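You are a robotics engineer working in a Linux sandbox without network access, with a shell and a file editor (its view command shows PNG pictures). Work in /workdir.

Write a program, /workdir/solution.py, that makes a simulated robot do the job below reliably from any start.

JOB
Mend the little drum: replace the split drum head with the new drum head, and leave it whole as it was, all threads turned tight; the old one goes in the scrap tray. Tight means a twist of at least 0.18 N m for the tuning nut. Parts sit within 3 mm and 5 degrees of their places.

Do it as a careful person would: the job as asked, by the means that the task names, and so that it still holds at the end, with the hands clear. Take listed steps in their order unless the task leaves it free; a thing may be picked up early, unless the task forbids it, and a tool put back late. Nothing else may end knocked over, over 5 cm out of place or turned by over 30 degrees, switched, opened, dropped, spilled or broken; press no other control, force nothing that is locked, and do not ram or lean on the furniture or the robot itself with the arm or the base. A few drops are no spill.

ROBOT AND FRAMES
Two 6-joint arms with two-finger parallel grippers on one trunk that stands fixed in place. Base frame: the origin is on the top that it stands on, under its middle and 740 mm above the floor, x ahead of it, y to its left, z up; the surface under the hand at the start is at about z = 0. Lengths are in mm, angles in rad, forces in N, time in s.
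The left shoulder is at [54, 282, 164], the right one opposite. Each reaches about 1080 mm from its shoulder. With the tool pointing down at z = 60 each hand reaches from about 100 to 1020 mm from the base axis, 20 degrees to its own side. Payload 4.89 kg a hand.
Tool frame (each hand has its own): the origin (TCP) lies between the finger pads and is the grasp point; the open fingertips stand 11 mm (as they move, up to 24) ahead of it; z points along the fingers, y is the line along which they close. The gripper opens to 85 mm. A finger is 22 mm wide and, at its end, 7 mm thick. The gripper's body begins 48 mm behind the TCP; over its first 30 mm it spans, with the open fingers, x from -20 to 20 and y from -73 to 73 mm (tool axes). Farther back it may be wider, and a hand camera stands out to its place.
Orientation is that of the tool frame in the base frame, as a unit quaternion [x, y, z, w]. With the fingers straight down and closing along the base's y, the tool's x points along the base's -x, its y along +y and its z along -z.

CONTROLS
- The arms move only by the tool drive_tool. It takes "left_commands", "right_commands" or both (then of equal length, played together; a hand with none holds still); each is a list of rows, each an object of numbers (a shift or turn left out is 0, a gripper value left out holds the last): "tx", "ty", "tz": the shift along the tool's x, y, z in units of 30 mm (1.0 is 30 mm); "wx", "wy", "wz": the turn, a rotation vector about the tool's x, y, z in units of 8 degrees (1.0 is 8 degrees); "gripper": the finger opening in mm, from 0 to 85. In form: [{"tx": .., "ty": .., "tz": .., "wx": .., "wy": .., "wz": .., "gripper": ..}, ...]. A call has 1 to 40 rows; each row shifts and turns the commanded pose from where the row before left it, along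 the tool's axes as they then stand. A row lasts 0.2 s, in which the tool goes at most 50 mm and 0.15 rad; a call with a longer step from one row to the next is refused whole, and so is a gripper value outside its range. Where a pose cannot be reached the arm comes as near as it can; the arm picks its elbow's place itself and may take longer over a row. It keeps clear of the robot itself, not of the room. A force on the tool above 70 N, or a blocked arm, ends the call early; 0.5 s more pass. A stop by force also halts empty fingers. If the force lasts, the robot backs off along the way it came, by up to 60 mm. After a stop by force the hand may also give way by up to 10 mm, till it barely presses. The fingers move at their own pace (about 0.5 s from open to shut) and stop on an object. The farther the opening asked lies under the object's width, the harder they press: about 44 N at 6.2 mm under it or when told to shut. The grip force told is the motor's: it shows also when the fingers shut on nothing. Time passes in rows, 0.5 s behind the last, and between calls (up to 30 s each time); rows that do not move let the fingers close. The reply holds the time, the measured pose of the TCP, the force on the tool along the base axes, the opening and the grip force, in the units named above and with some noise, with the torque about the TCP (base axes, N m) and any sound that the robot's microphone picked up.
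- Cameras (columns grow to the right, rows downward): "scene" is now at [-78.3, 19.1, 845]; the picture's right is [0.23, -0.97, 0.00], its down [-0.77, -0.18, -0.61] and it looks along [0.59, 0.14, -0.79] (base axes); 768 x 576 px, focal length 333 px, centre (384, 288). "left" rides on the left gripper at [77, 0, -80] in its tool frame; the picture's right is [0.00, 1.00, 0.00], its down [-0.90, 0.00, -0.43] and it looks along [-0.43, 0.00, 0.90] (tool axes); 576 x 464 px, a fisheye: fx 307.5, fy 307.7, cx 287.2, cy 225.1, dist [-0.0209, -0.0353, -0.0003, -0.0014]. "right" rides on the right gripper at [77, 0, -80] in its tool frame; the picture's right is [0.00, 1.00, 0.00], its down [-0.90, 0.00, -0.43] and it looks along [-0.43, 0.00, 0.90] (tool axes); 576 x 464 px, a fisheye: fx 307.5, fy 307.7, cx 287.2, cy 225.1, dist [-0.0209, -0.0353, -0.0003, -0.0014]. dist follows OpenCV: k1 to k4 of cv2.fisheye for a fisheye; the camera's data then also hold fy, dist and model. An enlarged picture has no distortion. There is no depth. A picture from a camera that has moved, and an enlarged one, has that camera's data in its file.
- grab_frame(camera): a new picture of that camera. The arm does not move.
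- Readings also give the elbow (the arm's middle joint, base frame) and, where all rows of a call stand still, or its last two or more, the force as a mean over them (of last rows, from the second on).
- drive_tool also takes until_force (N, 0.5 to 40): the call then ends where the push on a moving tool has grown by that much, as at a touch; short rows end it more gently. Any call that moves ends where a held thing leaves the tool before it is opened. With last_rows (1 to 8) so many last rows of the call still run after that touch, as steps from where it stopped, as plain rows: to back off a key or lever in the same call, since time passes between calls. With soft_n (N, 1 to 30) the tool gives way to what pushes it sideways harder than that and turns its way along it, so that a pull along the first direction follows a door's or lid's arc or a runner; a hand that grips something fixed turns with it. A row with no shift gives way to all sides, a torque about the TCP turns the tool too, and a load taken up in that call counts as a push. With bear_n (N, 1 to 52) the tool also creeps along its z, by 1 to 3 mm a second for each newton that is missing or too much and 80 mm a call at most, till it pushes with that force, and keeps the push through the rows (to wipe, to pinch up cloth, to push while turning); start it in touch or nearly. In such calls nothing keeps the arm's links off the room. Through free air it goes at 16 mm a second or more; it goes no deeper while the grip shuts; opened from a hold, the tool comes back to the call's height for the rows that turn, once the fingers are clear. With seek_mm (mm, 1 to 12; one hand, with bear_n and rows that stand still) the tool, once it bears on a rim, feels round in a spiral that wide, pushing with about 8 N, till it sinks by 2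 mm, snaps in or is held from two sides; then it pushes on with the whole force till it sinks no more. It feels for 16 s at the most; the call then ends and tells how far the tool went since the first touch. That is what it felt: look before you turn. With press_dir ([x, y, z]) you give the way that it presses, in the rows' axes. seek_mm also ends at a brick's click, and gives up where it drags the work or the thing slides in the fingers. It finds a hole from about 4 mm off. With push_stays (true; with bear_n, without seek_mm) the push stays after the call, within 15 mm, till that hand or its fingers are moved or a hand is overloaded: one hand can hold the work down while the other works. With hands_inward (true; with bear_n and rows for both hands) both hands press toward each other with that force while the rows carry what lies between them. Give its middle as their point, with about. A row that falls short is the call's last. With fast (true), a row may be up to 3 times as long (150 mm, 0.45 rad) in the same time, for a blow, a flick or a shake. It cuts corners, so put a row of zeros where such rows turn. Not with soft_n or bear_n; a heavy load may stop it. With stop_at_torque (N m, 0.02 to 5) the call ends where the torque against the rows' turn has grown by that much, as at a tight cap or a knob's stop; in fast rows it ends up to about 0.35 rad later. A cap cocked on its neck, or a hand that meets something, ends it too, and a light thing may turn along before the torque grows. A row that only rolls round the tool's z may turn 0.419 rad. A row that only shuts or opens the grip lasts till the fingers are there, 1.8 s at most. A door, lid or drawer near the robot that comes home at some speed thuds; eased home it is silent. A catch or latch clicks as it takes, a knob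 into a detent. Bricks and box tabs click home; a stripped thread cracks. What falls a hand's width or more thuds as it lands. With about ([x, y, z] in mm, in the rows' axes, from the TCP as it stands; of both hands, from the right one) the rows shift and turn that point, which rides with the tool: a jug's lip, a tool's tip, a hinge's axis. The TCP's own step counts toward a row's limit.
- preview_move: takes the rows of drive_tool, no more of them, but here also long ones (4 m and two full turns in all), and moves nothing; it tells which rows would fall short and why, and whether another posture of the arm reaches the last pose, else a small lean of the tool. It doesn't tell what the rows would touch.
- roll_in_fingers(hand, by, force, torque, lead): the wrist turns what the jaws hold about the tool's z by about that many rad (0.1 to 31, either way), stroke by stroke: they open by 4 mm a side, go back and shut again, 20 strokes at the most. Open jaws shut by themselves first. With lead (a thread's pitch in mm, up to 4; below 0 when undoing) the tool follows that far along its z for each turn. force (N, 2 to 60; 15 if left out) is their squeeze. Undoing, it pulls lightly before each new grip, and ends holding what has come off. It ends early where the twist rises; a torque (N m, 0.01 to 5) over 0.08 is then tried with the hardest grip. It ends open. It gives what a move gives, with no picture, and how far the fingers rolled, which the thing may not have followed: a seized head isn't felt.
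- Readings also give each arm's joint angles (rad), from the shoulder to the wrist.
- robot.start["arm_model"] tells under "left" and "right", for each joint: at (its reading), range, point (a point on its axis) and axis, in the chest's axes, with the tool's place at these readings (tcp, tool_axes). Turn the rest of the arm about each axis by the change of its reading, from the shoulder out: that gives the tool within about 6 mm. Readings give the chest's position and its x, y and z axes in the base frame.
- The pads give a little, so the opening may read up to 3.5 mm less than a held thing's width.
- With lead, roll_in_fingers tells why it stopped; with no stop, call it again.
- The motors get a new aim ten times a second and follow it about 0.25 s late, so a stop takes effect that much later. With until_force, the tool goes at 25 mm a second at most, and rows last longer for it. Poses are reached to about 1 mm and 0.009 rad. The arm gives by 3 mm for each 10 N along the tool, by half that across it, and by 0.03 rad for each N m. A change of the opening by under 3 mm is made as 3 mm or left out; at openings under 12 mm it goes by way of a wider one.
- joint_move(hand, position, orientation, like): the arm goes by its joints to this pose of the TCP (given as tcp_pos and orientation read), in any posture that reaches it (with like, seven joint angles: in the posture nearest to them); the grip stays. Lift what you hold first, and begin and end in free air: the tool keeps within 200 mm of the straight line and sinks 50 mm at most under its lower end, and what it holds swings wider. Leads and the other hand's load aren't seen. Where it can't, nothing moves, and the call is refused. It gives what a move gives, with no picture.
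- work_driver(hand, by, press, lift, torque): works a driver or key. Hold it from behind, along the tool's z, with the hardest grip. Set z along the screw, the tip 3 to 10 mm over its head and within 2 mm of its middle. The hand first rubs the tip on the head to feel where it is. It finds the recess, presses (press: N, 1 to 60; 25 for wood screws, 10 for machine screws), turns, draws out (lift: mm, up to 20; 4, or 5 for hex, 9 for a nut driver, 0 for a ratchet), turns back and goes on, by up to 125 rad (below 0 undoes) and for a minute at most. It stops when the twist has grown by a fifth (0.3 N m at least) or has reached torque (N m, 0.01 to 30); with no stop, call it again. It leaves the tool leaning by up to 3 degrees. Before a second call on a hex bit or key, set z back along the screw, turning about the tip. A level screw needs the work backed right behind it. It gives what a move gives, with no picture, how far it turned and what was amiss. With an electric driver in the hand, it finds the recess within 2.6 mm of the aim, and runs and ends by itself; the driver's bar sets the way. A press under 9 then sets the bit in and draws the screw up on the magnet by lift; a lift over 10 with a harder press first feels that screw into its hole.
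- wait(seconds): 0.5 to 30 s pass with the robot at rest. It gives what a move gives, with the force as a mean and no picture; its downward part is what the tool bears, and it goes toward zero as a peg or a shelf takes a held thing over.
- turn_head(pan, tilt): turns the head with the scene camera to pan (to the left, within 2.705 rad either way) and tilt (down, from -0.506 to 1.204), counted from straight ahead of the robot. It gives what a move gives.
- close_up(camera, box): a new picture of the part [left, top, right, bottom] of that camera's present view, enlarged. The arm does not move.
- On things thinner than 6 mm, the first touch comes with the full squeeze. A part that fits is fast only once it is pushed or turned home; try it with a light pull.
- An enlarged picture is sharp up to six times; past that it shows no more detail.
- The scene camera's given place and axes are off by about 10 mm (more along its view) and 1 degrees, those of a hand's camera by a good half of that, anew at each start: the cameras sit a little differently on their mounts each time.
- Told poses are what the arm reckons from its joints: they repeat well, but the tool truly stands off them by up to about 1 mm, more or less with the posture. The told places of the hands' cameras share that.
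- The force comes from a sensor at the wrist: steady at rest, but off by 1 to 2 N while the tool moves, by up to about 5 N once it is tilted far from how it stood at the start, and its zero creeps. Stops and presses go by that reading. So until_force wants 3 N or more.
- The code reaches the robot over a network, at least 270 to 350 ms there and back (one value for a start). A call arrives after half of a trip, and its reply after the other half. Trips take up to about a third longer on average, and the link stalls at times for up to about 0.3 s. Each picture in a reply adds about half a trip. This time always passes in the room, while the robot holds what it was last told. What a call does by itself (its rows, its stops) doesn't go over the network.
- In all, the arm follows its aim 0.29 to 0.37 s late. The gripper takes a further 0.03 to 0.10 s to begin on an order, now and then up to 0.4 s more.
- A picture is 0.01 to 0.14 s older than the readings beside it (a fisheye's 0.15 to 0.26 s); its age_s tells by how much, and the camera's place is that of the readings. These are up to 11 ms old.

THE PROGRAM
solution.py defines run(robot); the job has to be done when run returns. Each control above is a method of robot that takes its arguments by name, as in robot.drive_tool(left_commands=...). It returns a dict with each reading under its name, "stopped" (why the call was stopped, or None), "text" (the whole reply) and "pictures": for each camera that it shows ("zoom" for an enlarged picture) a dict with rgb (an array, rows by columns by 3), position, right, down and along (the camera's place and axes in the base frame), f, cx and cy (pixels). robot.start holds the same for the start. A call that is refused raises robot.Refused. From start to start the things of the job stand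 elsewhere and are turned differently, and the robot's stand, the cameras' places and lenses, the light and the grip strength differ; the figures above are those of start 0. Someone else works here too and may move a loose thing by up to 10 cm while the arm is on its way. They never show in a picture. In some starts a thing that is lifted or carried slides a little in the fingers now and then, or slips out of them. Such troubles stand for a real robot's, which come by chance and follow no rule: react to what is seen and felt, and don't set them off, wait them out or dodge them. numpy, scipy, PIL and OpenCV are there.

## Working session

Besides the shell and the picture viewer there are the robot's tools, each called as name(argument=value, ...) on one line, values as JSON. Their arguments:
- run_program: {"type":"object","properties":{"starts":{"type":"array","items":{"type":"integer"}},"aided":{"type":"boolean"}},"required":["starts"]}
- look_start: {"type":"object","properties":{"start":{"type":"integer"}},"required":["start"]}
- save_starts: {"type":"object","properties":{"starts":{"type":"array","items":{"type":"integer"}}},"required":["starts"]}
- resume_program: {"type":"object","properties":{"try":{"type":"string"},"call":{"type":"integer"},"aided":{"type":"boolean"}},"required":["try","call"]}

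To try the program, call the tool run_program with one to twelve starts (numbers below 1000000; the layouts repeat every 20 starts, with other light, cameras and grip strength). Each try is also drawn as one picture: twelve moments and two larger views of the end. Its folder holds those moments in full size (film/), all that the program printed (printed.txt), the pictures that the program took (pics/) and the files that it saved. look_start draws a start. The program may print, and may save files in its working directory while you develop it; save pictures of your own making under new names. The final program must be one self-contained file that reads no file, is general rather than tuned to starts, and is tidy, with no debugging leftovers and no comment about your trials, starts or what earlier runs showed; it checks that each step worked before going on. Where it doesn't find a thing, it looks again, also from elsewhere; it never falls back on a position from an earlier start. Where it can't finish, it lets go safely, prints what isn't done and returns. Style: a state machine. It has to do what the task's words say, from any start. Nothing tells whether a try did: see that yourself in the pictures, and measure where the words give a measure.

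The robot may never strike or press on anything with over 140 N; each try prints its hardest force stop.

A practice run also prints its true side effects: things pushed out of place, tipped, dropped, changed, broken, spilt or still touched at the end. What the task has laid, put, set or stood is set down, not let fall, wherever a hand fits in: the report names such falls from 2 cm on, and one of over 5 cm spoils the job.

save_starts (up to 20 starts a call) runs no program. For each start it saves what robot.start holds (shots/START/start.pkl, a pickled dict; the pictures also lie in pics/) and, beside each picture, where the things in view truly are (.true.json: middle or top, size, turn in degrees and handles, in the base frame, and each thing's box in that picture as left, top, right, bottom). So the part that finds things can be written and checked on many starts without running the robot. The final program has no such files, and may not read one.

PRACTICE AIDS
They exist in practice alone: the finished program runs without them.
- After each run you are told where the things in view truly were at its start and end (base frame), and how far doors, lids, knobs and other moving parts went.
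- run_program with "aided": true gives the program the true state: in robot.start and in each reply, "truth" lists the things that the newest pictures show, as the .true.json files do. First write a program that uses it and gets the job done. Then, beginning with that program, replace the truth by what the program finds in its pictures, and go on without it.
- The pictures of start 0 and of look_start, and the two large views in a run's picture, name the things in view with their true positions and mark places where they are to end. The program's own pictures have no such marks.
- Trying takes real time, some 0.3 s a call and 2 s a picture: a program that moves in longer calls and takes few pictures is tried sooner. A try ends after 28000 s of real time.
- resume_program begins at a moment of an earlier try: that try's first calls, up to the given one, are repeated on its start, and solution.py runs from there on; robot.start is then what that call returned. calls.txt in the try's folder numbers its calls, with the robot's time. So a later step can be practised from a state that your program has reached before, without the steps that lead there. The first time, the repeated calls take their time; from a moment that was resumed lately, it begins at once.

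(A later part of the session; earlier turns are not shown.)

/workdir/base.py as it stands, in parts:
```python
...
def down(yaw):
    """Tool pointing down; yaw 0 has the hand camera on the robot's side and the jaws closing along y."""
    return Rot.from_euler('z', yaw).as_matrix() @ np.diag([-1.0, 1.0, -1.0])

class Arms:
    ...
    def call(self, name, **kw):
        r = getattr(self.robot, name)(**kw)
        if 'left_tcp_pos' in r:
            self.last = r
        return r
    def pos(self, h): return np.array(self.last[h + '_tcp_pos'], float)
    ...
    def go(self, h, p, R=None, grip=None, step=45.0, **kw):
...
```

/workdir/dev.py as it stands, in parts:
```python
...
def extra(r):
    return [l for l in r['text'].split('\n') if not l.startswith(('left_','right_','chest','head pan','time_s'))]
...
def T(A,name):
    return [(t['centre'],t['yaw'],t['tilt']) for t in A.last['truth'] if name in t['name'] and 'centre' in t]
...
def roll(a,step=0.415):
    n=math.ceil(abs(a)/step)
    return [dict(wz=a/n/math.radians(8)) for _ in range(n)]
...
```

View /workdir/v/a.png

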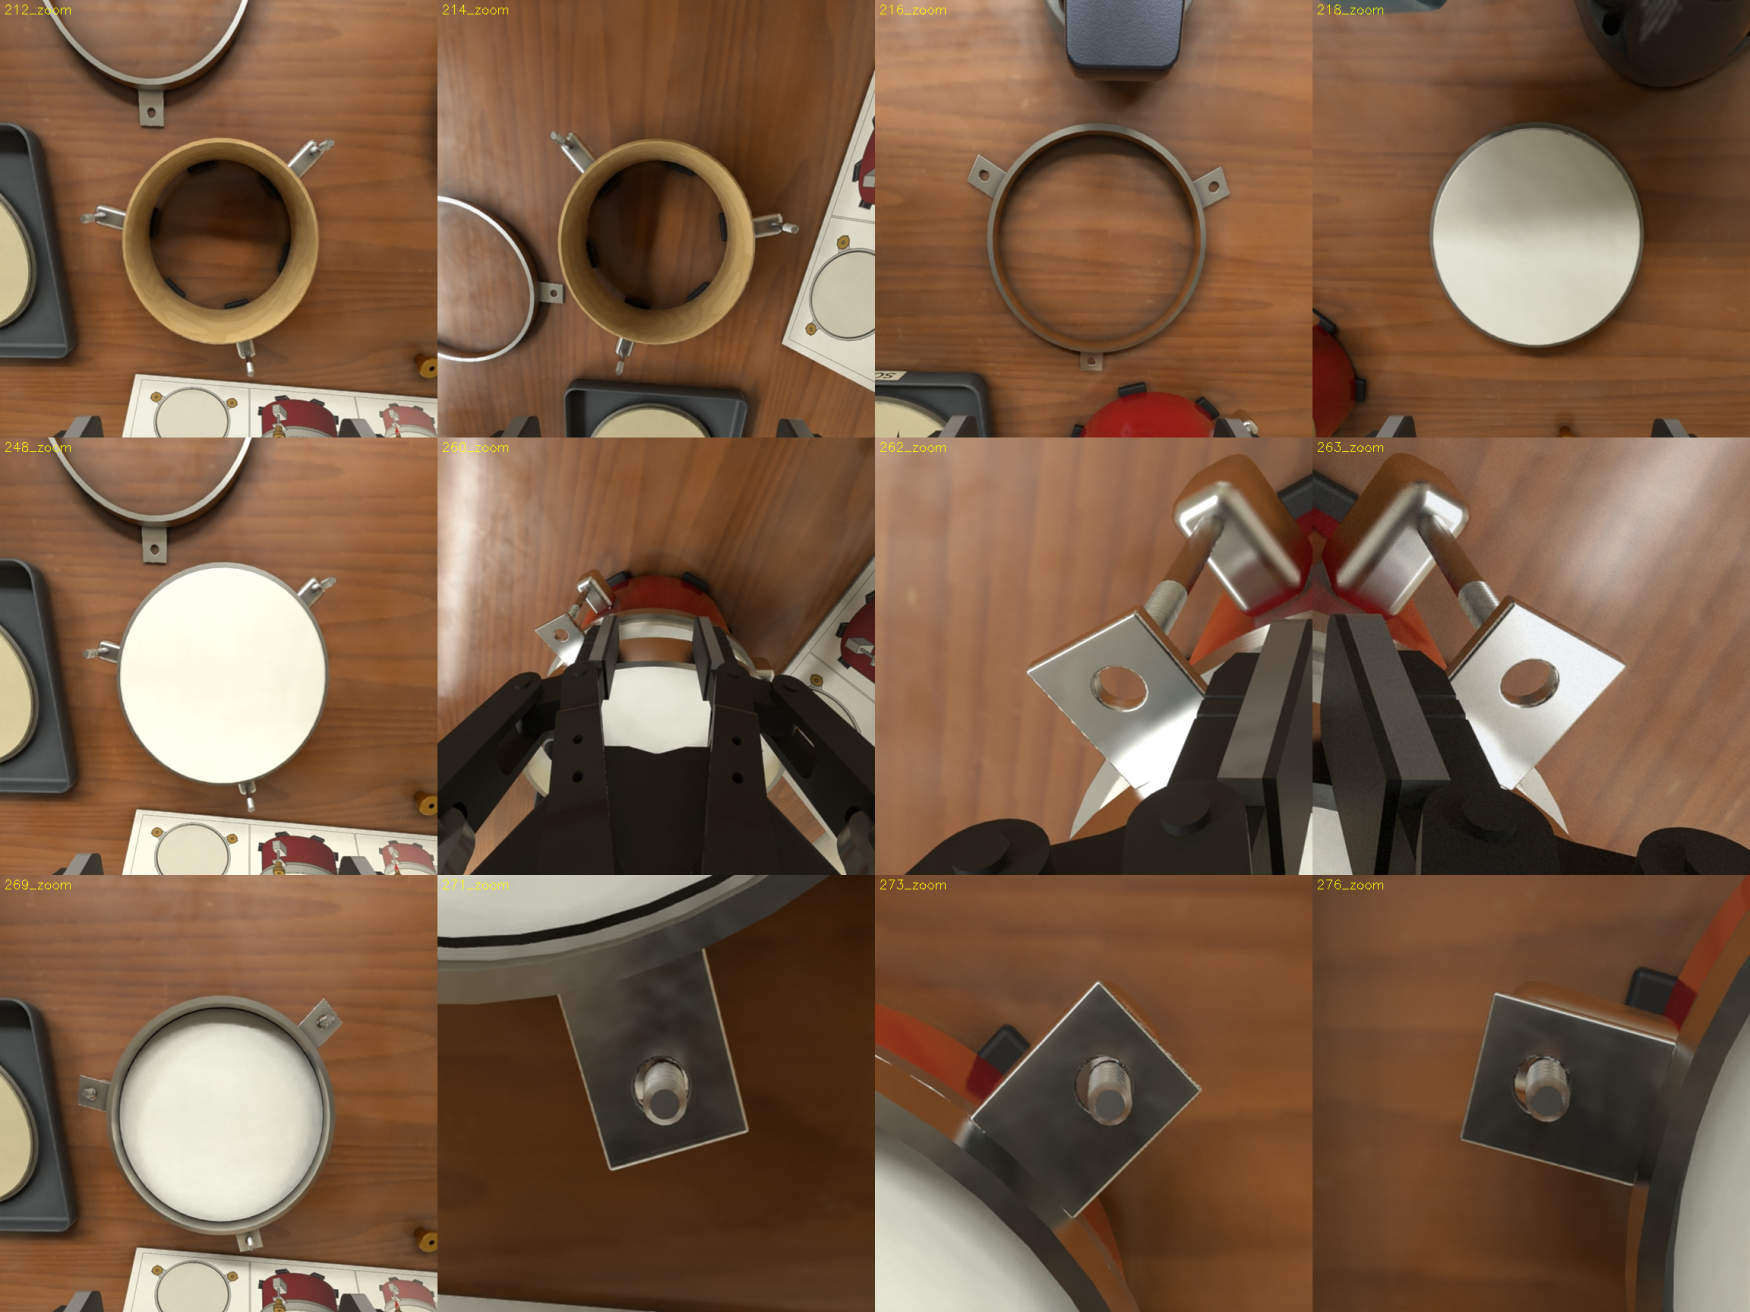

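```bash
cd /workdir; cat > e10.py <<'EOF'
def b2(A,h='left'):
    r=A.last; return f"t={r['time_s']} p={r[h+'_tcp_pos']} F={r.get(h+'_mean force',r[h+'_contact_force'])} Mz={r[h+'_moment'][2]} w={r[h+'_width']} j7={r[h+'_joint angles'][-1]} {(r['stopped'] or '')[:70]} {[e for e in extra(r) if 'allow' not in e and 'stopped' not in e]}"
def nut(A,n):
    return [t for t in T(A,'nut') if np.hypot(t[0][0]-n[0],t[0][1]-n[1])<20]
def run(robot):
    A = Arms(robot); h='left'
    for i,(src,n,off) in enumerate((([520.9,300.6],[486.3,80.6],0),([520.4,359.2],[310,125.1],1.5),([460,360.5],[359.5,-49.8],2.8))):
        A.go(h,[*src,200],down(0),grip=44); A.go(h,[*src,60],down(0)); A.go(h,[*src,42],down(0))
        A.call('drive_tool',left_commands=[dict(gripper=17),{}]); print('got',b2(A))
        A.go(h,[*src,190],down(0)); A.go(h,[n[0]+off,n[1],190],down(0))
        j=A.last['left_joint angles'][-1]; yaw=2.85-j
        A.call('drive_tool',left_commands=roll(-yaw))
        A.go(h,[n[0]+off,n[1],165],down(yaw)); print('over',b2(A))
        A.call('close_up',camera=h,box=[227,220,347,340])
        A.go(h,[n[0]+off,n[1],144],down(yaw),step=2,until_force=4); print('touch',b2(A),nut(A,n))
        if A.pos(h)[2]>153:
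            A.call('drive_tool',left_commands=[{}]*3,bear_n=5,seek_mm=4); print('seek',b2(A),nut(A,n))
        for k in range(10):
            A.call('drive_tool',left_commands=[dict(gripper=19),dict(tz=0.9/30)]+roll(5.7,0.415 if k<6 else 0.2),stop_at_torque=0.1); print('turn',k,b2(A),nut(A,n))
            if A.last['stopped']: break
            A.call('drive_tool',left_commands=[dict(gripper=34)]+roll(-5.7))
        A.call('wait',seconds=0.5); print('rest',b2(A))
        if i==1:
            A.call('roll_in_fingers',hand=h,by=3,force=30,torque=0.3,lead=1.0); print('roll',b2(A))
            A.call('drive_tool',left_commands=[dict(gripper=17),{}])
            for k in range(4):
                A.call('drive_tool',left_commands=roll(-0.03)); print('undo',b2(A))
        if i==2:
            j=A.last['left_joint angles'][-1]
            A.call('drive_tool',left_commands=[dict(gripper=34)]+roll(j-2.8)+[dict(gripper=0)])
            for k in range(22):
                A.call('drive_tool',left_commands=roll(0.15)); print('more',b2(A))
        A.call('drive_tool',left_commands=[dict(gripper=40)])
        A.go(h,A.pos(h)+[0,0,50])
        j=A.last['left_joint angles']
        A.call('drive_tool',left_commands=roll(j[-1]-j[0]+1e-3))
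EOF
cat base.py dev.py e10.py > solution.py
```

```text
(no output)
```

resume_program(try="010_start0", call=234, aided=true)

```text
start 0: the program ran to its end; ended at 838 s after 119 calls; force stops 0; side effects: none; picture: runs/011_start0/film.png
truly, at the start (base frame, mm): drum shell middle [397.0, 55.0, 58.0], turned -74.0 degrees; new drum head middle [251.0, 324.0, 37.0], turned 164.0 degrees; drum hoop middle [398.0, 56.0, 106.0], turned -74.0 degrees; tuning nut middle [486.0, 81.0, 113.0], turned -74.0 degrees; tuning nut middle [310.0, 125.0, 113.0], turned -74.0 degrees; tuning nut middle [359.0, -50.0, 113.0], turned -74.0 degrees; split drum head middle [385.0, 52.0, 95.0], turned -74.0 degrees; scrap top [400.0, -230.0, 4.0], turned -90.0 degrees; drum leaflet middle [657.0, 150.0, 133.0], turned -95.0 degrees; stock box middle [760.0, 450.0, 28.0], turned -89.0 degrees; scrap tray middle [400.0, -230.0, 15.0], turned -90.0 degrees; single sleeve middle [688.0, -452.0, 10.0], turned -89.0 degrees; single sleeve middle [693.0, -447.0, 6.0], turned -89.0 degrees; single sleeve middle [693.0, -454.0, 2.0], turned -93.0 degrees
truly, at the end (base frame, mm): 
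=19.2 j7=-2.843  [] []
turn 4 t=744.8 p=[362.1, -50.0, 148.7] F=[-0.4, -0.7, 0.4] Mz=0.03 w=19.6 j7=-2.847  [] []
turn 5 t=753.4 p=[361.9, -50.1, 147.4] F=[-0.3, -0.8, 0.5] Mz=0.02 w=19.6 j7=-2.843  [] []
turn 6 t=764.9 p=[361.6, -49.5, 146.3] F=[-0.1, -0.3, 0.5] Mz=0.01 w=18.9 j7=-2.843  [] []
turn 7 t=776.5 p=[361.9, -49.6, 145.6] F=[-0.2, -0.9, 0.4] Mz=0.01 w=18.5 j7=-2.841  [] []
turn 8 t=788.1 p=[361.7, -49.9, 144.6] F=[-0.5, -0.5, 0.7] Mz=0.02 w=19.6 j7=-2.841  [] []
turn 9 t=799.6 p=[362.0, -49.8, 143.7] F=[0.1, -0.3, 1.0] Mz=0.03 w=19.6 j7=-2.838  [] []
rest t=805.1 p=[362.0, -49.8, 143.7] F=[-0.26, -0.64, 0.62] Mz=0.03 w=34.5 j7=2.862  []
more t=808.1 p=[361.9, -49.8, 143.6] F=[-0.6, -0.5, 0.2] Mz=0.02 w=0.0 j7=2.653  []
more t=809.3 p=[361.9, -49.8, 143.5] F=[0.0, -0.3, 0.8] Mz=0.02 w=0.0 j7=2.503  []
more t=810.5 p=[361.9, -49.8, 143.5] F=[0.0, -1.1, 0.4] Mz=0.04 w=0.0 j7=2.354  []
more t=811.7 p=[361.8, -49.8, 143.5] F=[-0.3, -0.3, 0.5] Mz=0.03 w=0.0 j7=2.203  []
more t=812.9 p=[361.8, -49.8, 143.4] F=[-0.2, -0.2, 0.7] Mz=0.03 w=0.0 j7=2.054  []
more t=814.1 p=[361.8, -49.8, 143.3] F=[-0.2, -0.3, 0.3] Mz=0.02 w=0.0 j7=1.901  []
more t=815.3 p=[361.7, -49.8, 143.3] F=[-0.2, -0.3, 0.3] Mz=0.02 w=0.0 j7=1.756  []
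more t=816.5 p=[361.7, -49.8, 143.3] F=[-0.2, -0.2, 0.6] Mz=0.02 w=0.0 j7=1.606  []
more t=817.6 p=[361.7, -49.8, 143.3] F=[-0.1, -0.3, 0.6] Mz=0.03 w=0.0 j7=1.457  []
more t=818.8 p=[361.7, -49.7, 144.2] F=[-0.3, -0.3, 0.7] Mz=0.03 w=0.0 j7=1.302  []
more t=820.0 p=[361.7, -49.8, 143.8] F=[-0.3, -0.6, 0.4] Mz=0.03 w=0.0 j7=1.154  []
more t=821.2 p=[361.6, -49.8, 143.8] F=[0.1, -0.2, 0.7] Mz=0.02 w=0.0 j7=1.002  []
more t=822.4 p=[361.6, -49.8, 143.8] F=[-0.5, -0.8, 0.2] Mz=0.02 w=0.0 j7=0.857  []
more t=823.6 p=[361.6, -49.8, 143.8] F=[-0.1, -0.6, 0.4] Mz=0.01 w=0.0 j7=0.7  []
more t=824.9 p=[361.6, -49.8, 143.7] F=[0.0, -0.7, 0.4] Mz=0.02 w=0.0 j7=0.553  []
more t=826.0 p=[361.6, -49.8, 143.7] F=[-0.1, -0.4, 0.0] Mz=0.02 w=0.0 j7=0.405  []
more t=827.2 p=[361.5, -49.8, 143.6] F=[-0.3, -0.6, 0.2] Mz=0.03 w=0.0 j7=0.257  []
more t=828.4 p=[361.5, -49.8, 143.6] F=[-0.1, -0.5, 0.2] Mz=0.02 w=0.0 j7=0.108  []
more t=829.5 p=[361.4, -49.4, 143.8] F=[-0.6, 0.0, 0.2] Mz=0.03 w=0.0 j7=-0.045  []
more t=830.7 p=[362.2, -49.5, 143.5] F=[0.1, -0.5, 0.2] Mz=0.02 w=0.0 j7=-0.195  []
more t=831.9 p=[362.2, -49.5, 143.5] F=[-0.6, -0.2, 0.4] Mz=0.02 w=0.0 j7=-0.344  []
more t=833.2 p=[362.2, -49.5, 143.5] F=[-0.7, -0.5, 0.5] Mz=0.02 w=0.0 j7=-0.496  []
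```

```bash
cd /workdir; cat runs/011_start0/printed.txt | cut -c1-260 | head -48
```

```text
got t=492.6 p=[520.6, 300.7, 42.3] F=[-0.22, -0.4, 1.33] Mz=0.05 w=26.0 j7=-0.038  []
over t=499.8 p=[485.8, 81.3, 165.3] F=[-0.5, -0.1, 0.0] Mz=0.04 w=26.0 j7=2.854  []
touch t=503.5 p=[486.4, 80.2, 147.4] F=[0.2, -0.3, 1.2] Mz=0.04 w=26.0 j7=2.855 stopped in row 11 (left hand): the force on the tool changed by as muc [] [([486.0, 80.0, 119.0], -90.0, 0)]
turn 0 t=507.7 p=[486.3, 80.1, 146.2] F=[-0.7, 0.0, 0.7] Mz=0.05 w=26.0 j7=-2.848  [] [([486.0, 80.0, 118.0], -56.0, 0)]
turn 1 t=516.7 p=[486.5, 80.6, 145.0] F=[-0.2, 0.1, 0.4] Mz=0.05 w=24.1 j7=-2.85  [] [([486.0, 80.0, 117.0], -31.0, 0)]
turn 2 t=526.4 p=[486.9, 80.3, 145.1] F=[0.0, -1.0, 0.8] Mz=0.02 w=24.1 j7=-2.847  [] [([486.0, 80.0, 116.0], 16.0, 0)]
turn 3 t=536.6 p=[486.4, 80.4, 143.6] F=[-0.3, -0.9, 0.5] Mz=0.04 w=24.1 j7=-2.85  [] [([486.0, 80.0, 115.0], 61.0, 0)]
turn 4 t=545.8 p=[486.6, 80.2, 142.3] F=[-0.1, -0.1, 0.8] Mz=0.05 w=24.1 j7=-2.848  [] [([486.0, 80.0, 115.0], 106.0, 0)]
turn 5 t=555.3 p=[486.7, 80.3, 142.0] F=[0.2, -0.6, 0.4] Mz=0.03 w=24.1 j7=-2.845  [] [([486.0, 80.0, 114.0], 151.0, 0)]
turn 6 t=568.0 p=[487.1, 80.0, 140.8] F=[-0.3, -0.8, 0.6] Mz=0.05 w=24.1 j7=-2.847  [] [([487.0, 80.0, 113.0], -164.0, 0)]
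turn 7 t=582.3 p=[487.1, 80.1, 140.1] F=[-0.2, -1.0, 0.9] Mz=0.05 w=24.1 j7=-2.841  [] [([487.0, 80.0, 112.0], -119.0, 0)]
turn 8 t=595.6 p=[487.1, 80.7, 139.1] F=[-0.2, -0.7, 0.9] Mz=-0.05 w=24.1 j7=-1.499 stopped in row 25 (left hand): the torque grew by the amount asked; th [] [([487.0, 80.0, 111.0], 3.0, 0)]
rest t=597.0 p=[487.1, 80.7, 139.1] F=[-0.37, -0.16, 0.92] Mz=0.01 w=24.1 j7=-1.492  []
got t=608.6 p=[519.5, 359.1, 42.5] F=[-0.25, -0.36, 0.79] Mz=0.03 w=17.6 j7=-0.161  []
over t=616.3 p=[312.0, 125.3, 165.3] F=[-0.4, -0.2, 1.1] Mz=0.03 w=17.2 j7=2.859  []
touch t=620.1 p=[311.8, 124.9, 144.5] F=[0.0, -0.6, 0.9] Mz=0.03 w=17.2 j7=2.861  [] []
turn 0 t=625.4 p=[312.3, 124.7, 143.1] F=[-0.5, 0.0, 0.3] Mz=0.02 w=20.0 j7=-2.841  [] []
turn 1 t=634.0 p=[311.9, 124.6, 141.8] F=[-0.6, -0.5, 0.8] Mz=0.03 w=19.2 j7=-2.841  [] []
turn 2 t=642.7 p=[312.4, 124.6, 141.1] F=[0.1, -0.2, 0.7] Mz=0.02 w=19.2 j7=-2.843  [] []
turn 3 t=651.7 p=[312.2, 125.0, 140.6] F=[-0.7, -0.9, 0.7] Mz=0.01 w=19.2 j7=-2.843  [] []
turn 4 t=661.6 p=[311.4, 125.1, 139.0] F=[-0.3, -0.3, 0.6] Mz=0.03 w=19.2 j7=-2.841  [] []
turn 5 t=669.6 p=[311.0, 126.7, 138.7] F=[0.1, -0.1, 1.0] Mz=0.04 w=19.2 j7=-0.323 stopped in row 12 (left hand): the torque grew by the amount asked; th [] []
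rest t=671.0 p=[310.9, 126.8, 138.9] F=[-0.2, -0.47, 0.23] Mz=0.02 w=19.2 j7=-0.309  []
roll t=673.8 p=[310.9, 126.8, 138.8] F=[-0.24, -0.44, 0.23] Mz=0.02 w=0.0 j7=-0.309 the jaws are shut, and hold nothing ['fingers rolled: 0.0', 'strokes: 0']
undo t=676.5 p=[310.9, 126.8, 138.7] F=[-0.7, -0.8, 0.3] Mz=0.02 w=16.8 j7=-0.281  []
undo t=677.8 p=[310.9, 126.8, 138.7] F=[-0.4, -0.6, 0.4] Mz=0.02 w=16.8 j7=-0.255  []
undo t=679.0 p=[310.8, 126.8, 138.7] F=[-0.5, -0.1, 0.7] Mz=0.02 w=16.8 j7=-0.223  []
undo t=680.2 p=[310.8, 126.8, 138.6] F=[-0.3, -0.7, 0.8] Mz=0.03 w=16.8 j7=-0.194  []
got t=691.9 p=[460.1, 360.8, 42.2] F=[-0.35, -0.16, 1.16] Mz=0.03 w=24.4 j7=-0.195  []
over t=700.2 p=[362.7, -50.4, 164.3] F=[-0.3, -0.3, 0.5] Mz=0.03 w=24.4 j7=2.857  []
touch t=703.4 p=[362.5, -49.9, 152.5] F=[-0.3, -0.7, 0.3] Mz=0.03 w=24.1 j7=2.861 stopped in row 10 (left hand): the force on the tool changed by as muc [] []
turn 0 t=707.6 p=[362.7, -49.8, 152.1] F=[-0.1, -1.0, 0.8] Mz=0.02 w=24.1 j7=-2.841  [] []
turn 1 t=717.0 p=[362.0, -49.6, 151.5] F=[-0.7, -0.5, 1.4] Mz=0.02 w=19.2 j7=-2.847  [] []
turn 2 t=726.8 p=[361.7, -49.7, 150.6] F=[-1.0, -0.4, 0.9] Mz=0.02 w=19.2 j7=-2.841  [] []
turn 3 t=736.3 p=[362.0, -49.4, 149.3] F=[-0.7, -1.1, 0.3] Mz=0.03 w=19.2 j7=-2.843  [] []
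turn 4 t=744.8 p=[362.1, -50.0, 148.7] F=[-0.4, -0.7, 0.4] Mz=0.03 w=19.6 j7=-2.847  [] []
turn 5 t=753.4 p=[361.9, -50.1, 147.4] F=[-0.3, -0.8, 0.5] Mz=0.02 w=19.6 j7=-2.843  [] []
turn 6 t=764.9 p=[361.6, -49.5, 146.3] F=[-0.1, -0.3, 0.5] Mz=0.01 w=18.9 j7=-2.843  [] []
turn 7 t=776.5 p=[361.9, -49.6, 145.6] F=[-0.2, -0.9, 0.4] Mz=0.01 w=18.5 j7=-2.841  [] []
turn 8 t=788.1 p=[361.7, -49.9, 144.6] F=[-0.5, -0.5, 0.7] Mz=0.02 w=19.6 j7=-2.841  [] []
turn 9 t=799.6 p=[362.0, -49.8, 143.7] F=[0.1, -0.3, 1.0] Mz=0.03 w=19.6 j7=-2.838  [] []
rest t=805.1 p=[362.0, -49.8, 143.7] F=[-0.26, -0.64, 0.62] Mz=0.03 w=34.5 j7=2.862  []
more t=808.1 p=[361.9, -49.8, 143.6] F=[-0.6, -0.5, 0.2] Mz=0.02 w=0.0 j7=2.653  []
more t=809.3 p=[361.9, -49.8, 143.5] F=[0.0, -0.3, 0.8] Mz=0.02 w=0.0 j7=2.503  []
more t=810.5 p=[361.9, -49.8, 143.5] F=[0.0, -1.1, 0.4] Mz=0.04 w=0.0 j7=2.354  []
more t=811.7 p=[361.8, -49.8, 143.5] F=[-0.3, -0.3, 0.5] Mz=0.03 w=0.0 j7=2.203  []
more t=812.9 p=[361.8, -49.8, 143.4] F=[-0.2, -0.2, 0.7] Mz=0.03 w=0.0 j7=2.054  []
more t=814.1 p=[361.8, -49.8, 143.3] F=[-0.2, -0.3, 0.3] Mz=0.02 w=0.0 j7=1.901  []
```

```bash
cd /workdir && ls && cat base.py dev.py && cat e10.py
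```

```text
base.py
dev.py
e1.py
e10.py
e2.py
e3.py
e4.py
e5.py
e6.py
e7.py
e8.py
e9.py
lab.py
m0left.npy
mk.sh
mont.py
p_cam.py
p_const.py
p_see.py
pics
runs
shots
solution.py
start0
t1.py
t2.py
t3.py
v
vis.py
import math
import numpy as np
import cv2
from scipy.spatial.transform import Rotation as Rot

def down(yaw):
    """Tool pointing down; yaw 0 has the hand camera on the robot's side and the jaws closing along y."""
    return Rot.from_euler('z', yaw).as_matrix() @ np.diag([-1.0, 1.0, -1.0])

class Arms:
    def __init__(self, robot):
        self.robot = robot
        self.last = robot.start
    def call(self, name, **kw):
        r = getattr(self.robot, name)(**kw)
        if 'left_tcp_pos' in r:
            self.last = r
        return r
    def pos(self, h): return np.array(self.last[h + '_tcp_pos'], float)
    def rot(self, h): return Rot.from_quat(self.last[h + '_orientation']).as_matrix()
    def rows(self, p0, R0, p1, R1, step=45.0, turn=0.14, grip=None, n=None):
        rv = Rot.from_matrix(R0.T @ R1).as_rotvec()
        if n is None:
            n = max(1, math.ceil(np.linalg.norm(p1 - p0) / step), math.ceil(np.linalg.norm(rv) / turn))
        out = []
        for i in range(n):
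            R = R0 @ Rot.from_rotvec(rv * i / n).as_matrix()
            t = R.T @ (p1 - p0) / n / 30.0
            w = rv / n / math.radians(8)
            row = dict(tx=t[0], ty=t[1], tz=t[2], wx=w[0], wy=w[1], wz=w[2])
            row = {k: float(v) for k, v in row.items()}
            if grip is not None: row['gripper'] = float(grip)
            out.append(row)
        return out
    def go(self, h, p, R=None, grip=None, step=45.0, **kw):
        R = self.rot(h) if R is None else R
        rows = self.rows(self.pos(h), self.rot(h), np.array(p, float), R, step=step, grip=grip)
        while rows:
            r = self.call('drive_tool', **{h + '_commands': rows[:40]}, **kw)
            rows = rows[40:]
            if r['stopped']: break
        return r
def short(r,h):
    return {k.replace(h+'_',''):v for k,v in r.items() if (k.startswith(h) and 'elbow' not in k) or k in('stopped','time_s')}
def extra(r):
    return [l for l in r['text'].split('\n') if not l.startswith(('left_','right_','chest','head pan','time_s'))]
def side(A,h,target,az,tilt,dist):
    # camera looks at target, heading az, tool tilted
    Rt = Rot.from_euler('z', az).as_matrix() @ Rot.from_euler('y', -math.radians(tilt)).as_matrix() @ down(0)
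    al = Rt @ np.array([-0.43,0,0.9]); 
    up = Rt @ np.array([0.9,0,0.43])
    d = al*math.cos(0.15)+up*math.sin(0.15)
    cam = np.array(target)-d*dist
    p = cam - Rt @ np.array([77,0,-80])
    return p,Rt
import time
def T(A,name):
    return [(t['centre'],t['yaw'],t['tilt']) for t in A.last['truth'] if name in t['name'] and 'centre' in t]
def brief(A,h):
    r=A.last
    return f"t={r['time_s']} p={r[h+'_tcp_pos']} F={r.get(h+'_mean force',r[h+'_contact_force'])} M={r[h+'_moment']} w={r[h+'_width']} g={r[h+'_grip_force']} j7={r[h+'_joint angles'][-1]} q={r[h+'_orientation']} {r['stopped']}"
def roll(a,step=0.415):
    n=math.ceil(abs(a)/step)
    return [dict(wz=a/n/math.radians(8)) for _ in range(n)]
def park(A,xy):
    h='left'
    A.go(h,[*A.pos(h)[:2],200],down(0))
    A.go(h,[*xy,200],down(0))
    A.go(h,[*xy,52],down(0))
    r=A.go(h,[*xy,35],down(0),step=2,until_force=4); print(brief(A,h))
    A.go(h,A.pos(h),grip=45)
    A.go(h,A.pos(h)+[0,0,40])
    A.go(h,[*xy,220])
H=('left','right')
def pair(c,ax,r):
    # ax: direction from the middle to the left hand
    u=np.array([math.cos(ax),math.sin(ax),0]); c=np.array(c,float)
    return {'left':(c+u*r,down(ax-math.pi)),'right':(c-u*r,down(ax))}
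class Two:
    def __init__(s,A):
        s.A=A; s.sync()
    def sync(s): s.cmd={h:(s.A.pos(h),s.A.rot(h)) for h in H}
    def path(s,ways,grip=None,**kw):
        rows={h:[] for h in H}
        for w in ways:
            for h in H:
                rows[h]+=s.A.rows(*s.cmd[h],*w[h],n=1,grip=grip); s.cmd[h]=w[h]
        n=len(rows['left'])
        for i in range(0,n,40):
            r=s.A.call('drive_tool',left_commands=rows['left'][i:i+40],right_commands=rows['right'][i:i+40],**kw)
            if r['stopped']: print('STOP',r['stopped']); s.sync(); break
    def free(s,w,grip=None):
        n=max(len(s.A.rows(*s.cmd[h],*w[h])) for h in H)
        ways=[]
        for i in range(1,n+1):
            ways.append({h:(s.cmd[h][0]+(w[h][0]-s.cmd[h][0])*i/n, s.cmd[h][1]@Rot.from_rotvec(Rot.from_matrix(s.cmd[h][1].T@w[h][1]).as_rotvec()*i/n).as_matrix()) for h in H})
        s.path(ways,grip)
    def carry(s,a,b,step=20,**kw):
        a=np.array(a,float); b=np.array(b,float)
        n=max(1,math.ceil(np.linalg.norm((b-a)[:3])/step),math.ceil(abs(b[3]-a[3])/0.1))
        s.path([pair(q[:3],q[3],q[4]) for q in (a+(b-a)*i/n for i in range(1,n+1))],**kw)
        return b
    def show(s,tag):
        print(tag,s.A.last['time_s'],' | '.join(f"e={np.round(s.A.pos(h)-s.cmd[h][0],1)} F={s.A.last[h+'_contact_force']} M={s.A.last[h+'_moment']} w={s.A.last[h+'_width']}" for h in H))
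    def pics(s):
        for h in H: s.A.call('grab_frame',camera=h)
def prev(A,W,ways,grip=40):
    hs=list(ways[0]); rows={h:[] for h in hs}; cur=dict(W.cmd)
    for w in ways:
        for h in hs:
            rows[h]+=A.rows(*cur[h],*w[h],n=1,grip=grip); cur[h]=w[h]
    return A.robot.preview_move(**{h+'_commands':rows[h] for h in hs})
def lpair(c,ax,r,lean,flip=False):
    u=np.array([math.cos(ax),math.sin(ax),0]); c=np.array(c,float)
    L=Rot.from_rotvec(u*lean).as_matrix()
    out={}
    for h,s,y in (('left',1,ax-math.pi),('right',-1,ax-math.pi if flip else ax)):
        R=L@down(y); out[h]=(c+s*u*r-R[:,2]*8,R)
    return out
def code(r):
    t=r['text']
    if t.startswith('every'): return '  ok '
    import re
    m=re.search(r'(left|right) hand would fall short: row (\d+).*?: ([^;]*); short by ([\d.]+)',t)
    why='o' if 'other' in m[3] else 'b' if 'body' in m[3] else 'j' if 'joint' in m[3] else '?'
    return f"{m[1][0]}{m[2]}{why}{int(float(m[4])):<2d}"
def look(A,h,c,z,yaw=0,hh=283):
    A.go(h,[c[0]+37*math.cos(yaw),c[1]+37*math.sin(yaw),z+hh-80],down(yaw),grip=85)
    A.call('close_up',camera=h,box=[152,5,422,275]); print('look',h,c,A.last[h+'_orientation'])
def lcarry(W,a,b,step=20,**kw):
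    a=np.array(a,float); b=np.array(b,float)
    n=max(1,math.ceil(np.linalg.norm((b-a)[:3])/step),math.ceil(abs(b[3]-a[3])/0.1))
    W.path([lpair(q[:3],q[3],q[4],q[5]) for q in (a+(b-a)*i/n for i in range(1,n+1))],**kw)
    return b
def b2(A,h='left'):
    r=A.last; return f"t={r['time_s']} p={r[h+'_tcp_pos']} F={r.get(h+'_mean force',r[h+'_contact_force'])} Mz={r[h+'_moment'][2]} w={r[h+'_width']} j7={r[h+'_joint angles'][-1]} {(r['stopped'] or '')[:70]} {[e for e in extra(r) if 'allow' not in e and 'stopped' not in e]}"
def nut(A,n):
    return [t for t in T(A,'nut') if np.hypot(t[0][0]-n[0],t[0][1]-n[1])<20]
def run(robot):
    A = Arms(robot); h='left'
    for i,(src,n,off) in enumerate((([520.9,300.6],[486.3,80.6],0),([520.4,359.2],[310,125.1],1.5),([460,360.5],[359.5,-49.8],2.8))):
        A.go(h,[*src,200],down(0),grip=44); A.go(h,[*src,60],down(0)); A.go(h,[*src,42],down(0))
        A.call('drive_tool',left_commands=[dict(gripper=17),{}]); print('got',b2(A))
        A.go(h,[*src,190],down(0)); A.go(h,[n[0]+off,n[1],190],down(0))
        j=A.last['left_joint angles'][-1]; yaw=2.85-j
        A.call('drive_tool',left_commands=roll(-yaw))
        A.go(h,[n[0]+off,n[1],165],down(yaw)); print('over',b2(A))
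        A.call('close_up',camera=h,box=[227,220,347,340])
        A.go(h,[n[0]+off,n[1],144],down(yaw),step=2,until_force=4); print('touch',b2(A),nut(A,n))
        if A.pos(h)[2]>153:
            A.call('drive_tool',left_commands=[{}]*3,bear_n=5,seek_mm=4); print('seek',b2(A),nut(A,n))
        for k in range(10):
            A.call('drive_tool',left_commands=[dict(gripper=19),dict(tz=0.9/30)]+roll(5.7,0.415 if k<6 else 0.2),stop_at_torque=0.1); print('turn',k,b2(A),nut(A,n))
            if A.last['stopped']: break
            A.call('drive_tool',left_commands=[dict(gripper=34)]+roll(-5.7))
        A.call('wait',seconds=0.5); print('rest',b2(A))
        if i==1:
            A.call('roll_in_fingers',hand=h,by=3,force=30,torque=0.3,lead=1.0); print('roll',b2(A))
            A.call('drive_tool',left_commands=[dict(gripper=17),{}])
            for k in range(4):
                A.call('drive_tool',left_commands=roll(-0.03)); print('undo',b2(A))
        if i==2:
            j=A.last['left_joint angles'][-1]
            A.call('drive_tool',left_commands=[dict(gripper=34)]+roll(j-2.8)+[dict(gripper=0)])
            for k in range(22):
                A.call('drive_tool',left_commands=roll(0.15)); print('more',b2(A))
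        A.call('drive_tool',left_commands=[dict(gripper=40)])
        A.go(h,A.pos(h)+[0,0,50])
        j=A.last['left_joint angles']
        A.call('drive_tool',left_commands=roll(j[-1]-j[0]+1e-3))
```

```bash
cd /workdir && cat p_cam.py p_const.py p_see.py mk.sh lab.py t3.py mont.py; nproc; free -g
```

```text
import math

import cv2
import numpy as np
from scipy import ndimage
from scipy.optimize import least_squares
from scipy.spatial.transform import Rotation

UP = np.array([0.0, 0.0, 1.0])


def turn(vector):
    return Rotation.from_rotvec(vector).as_matrix()


def heading(angle):
    return np.array([math.cos(angle), math.sin(angle), 0.0])


def wrap(angle, period=2 * math.pi):
    return (angle + period / 2) % period - period / 2


def at(xy, z):
    return np.array([xy[0], xy[1], z], float)


class View:
    """A picture with its camera. `mount` is the camera's misplacement (shift, turn) in the axes of `carrier`."""

    def __init__(self, picture, carrier=np.eye(3), mount=np.zeros(6)):
        self.rgb = np.asarray(picture['rgb'], np.float32)
        self.told_place = np.array(picture['position'], float)
        self.told_axes = np.array([picture[k] for k in ('right', 'down', 'along')], float).T
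        self.focal = np.array([picture['f'], picture.get('fy', picture['f'])])
        self.centre = np.array([picture['cx'], picture['cy']])
        self.dist = np.array(picture['dist']) if picture.get('model') == 'fisheye' else None
        self.carrier = carrier
        self.set_mount(mount)

    def set_mount(self, mount):
        self.place = self.told_place + self.carrier @ mount[:3]
        self.axes = turn(self.carrier @ mount[3:]) @ self.told_axes

    def project(self, points):
        q = (np.asarray(points, float) - self.place) @ self.axes
        if self.dist is None:
            return q[..., :2] / np.maximum(q[..., 2:], 1e-6) * self.focal + self.centre
        side = np.maximum(np.hypot(q[..., 0], q[..., 1]), 1e-9)
        angle = np.minimum(np.arctan2(side, q[..., 2]), 1.4)
        bent = angle * (1 + sum(k * angle ** (2 * i + 2) for i, k in enumerate(self.dist)))
        return q[..., :2] * (bent / side)[..., None] * self.focal + self.centre

    def on_plane(self, pixel, z):
        q = (np.asarray(pixel, float) - self.centre) / self.focal
        if self.dist is None:
            ray = np.append(q, 1.0)
        else:
            bent = angle = max(np.linalg.norm(q), 1e-9)
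            for _ in range(12):
                angle = bent / (1 + sum(k * angle ** (2 * i + 2) for i, k in enumerate(self.dist)))
            ray = np.append(q / bent * math.sin(angle), math.cos(angle))
        ray = self.axes @ ray
        return self.place + ray * (z - self.place[2]) / ray[2]

    def sample(self, points):
        """Colours at these points of the room, and whether each is in the picture."""
        px = (self.project(points) - 0.5).astype(np.float32)
        flat = px.reshape(-1, px.shape[-2], 2)
        colours = cv2.remap(self.rgb, flat[..., 0], flat[..., 1], cv2.INTER_LINEAR, borderMode=cv2.BORDER_REPLICATE)
        height, width = self.rgb.shape[:2]
        inside = (px[..., 0] > 1) & (px[..., 0] < width - 2) & (px[..., 1] > 1) & (px[..., 1] < height - 2)
        return colours.reshape(px.shape[:-1] + (3,)), inside

    def plan(self, middle, z, reach, step):
        """The level plane at height z as seen from straight above: its points, their colours, which are seen."""
        ticks = np.arange(-reach, reach + step / 2, step)
        x, y = np.meshgrid(middle[0] + ticks, middle[1] + ticks, indexing='ij')
        points = np.stack([x, y, np.full_like(x, z)], -1)
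        return (points,) + self.sample(points)

NUT_HOLE = 3.1
STUD_CIRCLE = 105.0


# ---------------------------------------------------------------- finding things in pictures

def logs(colours):
    return np.log(np.maximum(colours, 0) + 6.0)


def yellowness(colours):
    c = logs(colours)
    return 2 * c[..., 1] - c[..., 0] - c[..., 2]


def ring_mean(image, inner, outer, step):
    n = int(math.ceil(outer / step))
    radius = np.hypot(*np.mgrid[-n:n + 1, -n:n + 1]) * step
    kernel = ((radius >= inner) & (radius <= outer)).astype(np.float32)
    return cv2.filter2D(image.astype(np.float32), -1, kernel / kernel.sum(), borderType=cv2.BORDER_REPLICATE)


def peaks(score, least, apart, most):
    """Indices of the highest local maxima."""
    tops = np.argwhere((score >= ndimage.maximum_filter(score, apart)) & (score > least))
    return [tuple(i) for i in sorted(tops.tolist(), key=lambda i: -score[tuple(i)])[:most]]


def hole_middle(view, guess, radius):
    """Middle of a small dark round hole in a level face, from its edge."""
    middle = np.array(guess, float)
    spokes = np.array([heading(a) for a in np.linspace(0, 2 * math.pi, 32, endpoint=False)])
    radii = np.linspace(radius - 2.0, radius + 2.0, 41)
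    for _ in range(3):
        colours, _ = view.sample(middle + spokes[:, None] * radii[:, None])
        rise = ndimage.gaussian_filter1d(colours[..., :2].sum(-1), 3, axis=1, order=1, mode='nearest')
        edge = radii[rise.argmax(1)]
        fit = least_squares(lambda q: spokes[:, :2] @ q[:2] + q[2] - edge, [0, 0, radius], loss='cauchy', f_scale=0.2)
        middle[:2] += fit.x[:2]
    return middle, fit.x[2]


def find_nuts(view, around, z, reach):
    """Upright nuts (a brass disc with a dark hole) whose tops are at about height z, the clearest first."""
    step = 0.7
    points, colours, seen = view.plan(around, z, reach, step)
    brass, light = yellowness(colours), logs(colours)[..., :2].mean(-1)
    disc = np.minimum(ring_mean(brass, 4.5, 8, step), ring_mean(brass, 8, 11, step) + 0.1)
    brassy = disc - ring_mean(brass, 17, 22, step)
    holed = ring_mean(light, 4.5, 8, step) - ring_mean(light, 0, 2.4, step)
    score = np.clip(brassy, 0, 0.8) * np.clip(holed, 0, 1.5) * (ring_mean(seen, 0, 8, step) > 0.99)
    score[(brassy < 0.25) | (holed < 0.25) | (disc < 0.3)] = 0
    found = []
    for index in peaks(score, 0.1, 25, 8):
        middle, radius = hole_middle(view, points[index], NUT_HOLE)
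        if abs(radius - NUT_HOLE) < 0.9:
            found.append(middle)
    return found


def stud_places(drum, z):
    """drum is (x, y, direction of the first stud)."""
    return np.array([at(drum, z) + STUD_CIRCLE * heading(drum[2] + k * 2 * math.pi / 3) for k in range(3)])
cat p_cam.py p_const.py p_see.py > vis.py
import json,glob,pickle,os
from vis import *
NOM=np.array([[0,1,0],[-0.9023,0,-0.4312],[-0.4312,0,0.9023]]).T
def load(f,carrier=None,mount=np.zeros(6)):
    d=json.load(open(f[:-4]+'.json')); d['rgb']=cv2.imread(f)[...,::-1]
    if carrier is None:
        carrier=np.array([d[k] for k in ('right','down','along')]).T@NOM.T if d.get('model')=='fisheye' else np.eye(3)
    return View(d,carrier,mount)
def show(f,ims,cols=3,scale=1):
    ims=[np.clip(i,0,255).astype(np.uint8) for i in ims]
    ims=[np.dstack([i]*3) if i.ndim==2 else i[...,::-1] for i in ims]
    Hh=max(i.shape[0] for i in ims); W=max(i.shape[1] for i in ims)
    M=np.zeros((Hh*((len(ims)+cols-1)//cols),W*cols,3),np.uint8)
    for k,i in enumerate(ims): M[k//cols*Hh:k//cols*Hh+i.shape[0],k%cols*W:k%cols*W+i.shape[1]]=i
    if scale!=1: M=cv2.resize(M,None,fx=scale,fy=scale,interpolation=cv2.INTER_AREA if scale<1 else cv2.INTER_CUBIC)
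    cv2.imwrite(f,M)
from lab import *
np.set_printoptions(suppress=True,precision=4)
fs=sorted(glob.glob('runs/009_start0/pics/*_zoom.png')); ls=sorted(glob.glob('runs/009_start0/pics/*_left.png'))[1:]
obs=[]
true=np.array([[486,81],[310,125],[359,-50]])
for l,z in zip(ls,fs):
    a=load(l); v=load(z,a.carrier); v.f0=v.focal.copy()
    for n in find_nuts(v,[385,52],127,150):
        d=np.linalg.norm(true-n[:2],axis=1)
        if d.min()<20: obs.append((v,d.argmin(),v.project(n)))
def res(q,fr):
    P=stud_places(q[6:9],127); r=[]
    for v,k,px in obs:
        v.set_mount(q[:6]); v.focal=v.f0*(1+q[9]*fr); r+=list((v.on_plane(px,127)-P[k])[:2])
    return np.r_[r,q[:3]/8*0.1,q[3:6]/0.01*0.1,q[9]]
for fr in (1,0):
    f=least_squares(res,np.r_[np.zeros(6),385,52,0.28,0],args=(fr,),x_scale=[1,1,1,.003,.003,.003,1,1,.01,.01])
    print(f.x,np.std(f.fun[:-7]))
m=f.x[:6]; print(stud_places(f.x[6:9],127))
v=load('runs/003_start0/pics/017_left.png',None,m); print(find_nuts(v,[486,81],127,30))
v=load('runs/005_start0/pics/066_left.png',None,m); print(find_nuts(v,[520,330],28,80))
v=load('runs/007_start0/pics/143_left.png',None,m); print(find_nuts(v,[500,330],28,80))
np.save('m0left.npy',m)
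ims=[]
v=load(fs[0],load(ls[0]).carrier,m); ims.append(v.plan([385.3,52],116,125,0.4)[1])
v=load('runs/007_start0/pics/173_left.png',None,m); ims.append(v.plan([170,-10],20,125,0.4)[1])
v=load('runs/002_start0/pics/017_left.png',None,m); ims.append(v.plan([251,324],44,125,0.4)[1])
v=load('runs/007_start0/pics/205_left.png',None,m); ims.append(v.plan([385.3,52],100,125,0.4)[1])
show('v/a.png',ims,2)
import sys,cv2,numpy as np,glob
# mont.py out cols files...
out=sys.argv[1]; cols=int(sys.argv[2]); fs=sys.argv[3:]
ims=[]
for f in fs:
    rot=f.endswith(':r'); f=f[:-2] if rot else f
    im=cv2.imread(f)
    if rot: im=cv2.rotate(im,cv2.ROTATE_180)
    cv2.putText(im,f.split('/')[-1][:-4],(5,18),0,0.55,(0,255,255),1); ims.append(im)
H=max(i.shape[0] for i in ims); W=max(i.shape[1] for i in ims)
rows=(len(ims)+cols-1)//cols
M=np.zeros((H*rows,W*cols,3),np.uint8)
for k,i in enumerate(ims): M[k//cols*H:k//cols*H+i.shape[0],k%cols*W:k%cols*W+i.shape[1]]=i
s=min(1,1750/M.shape[1],1400/M.shape[0])
if s<1: M=cv2.resize(M,None,fx=s,fy=s,interpolation=cv2.INTER_AREA)
cv2.imwrite(out,M)
2
               total        used        free      shared  buff/cache   available
Mem:               3           0           3           0           0           3
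Swap:              0           0           0
```

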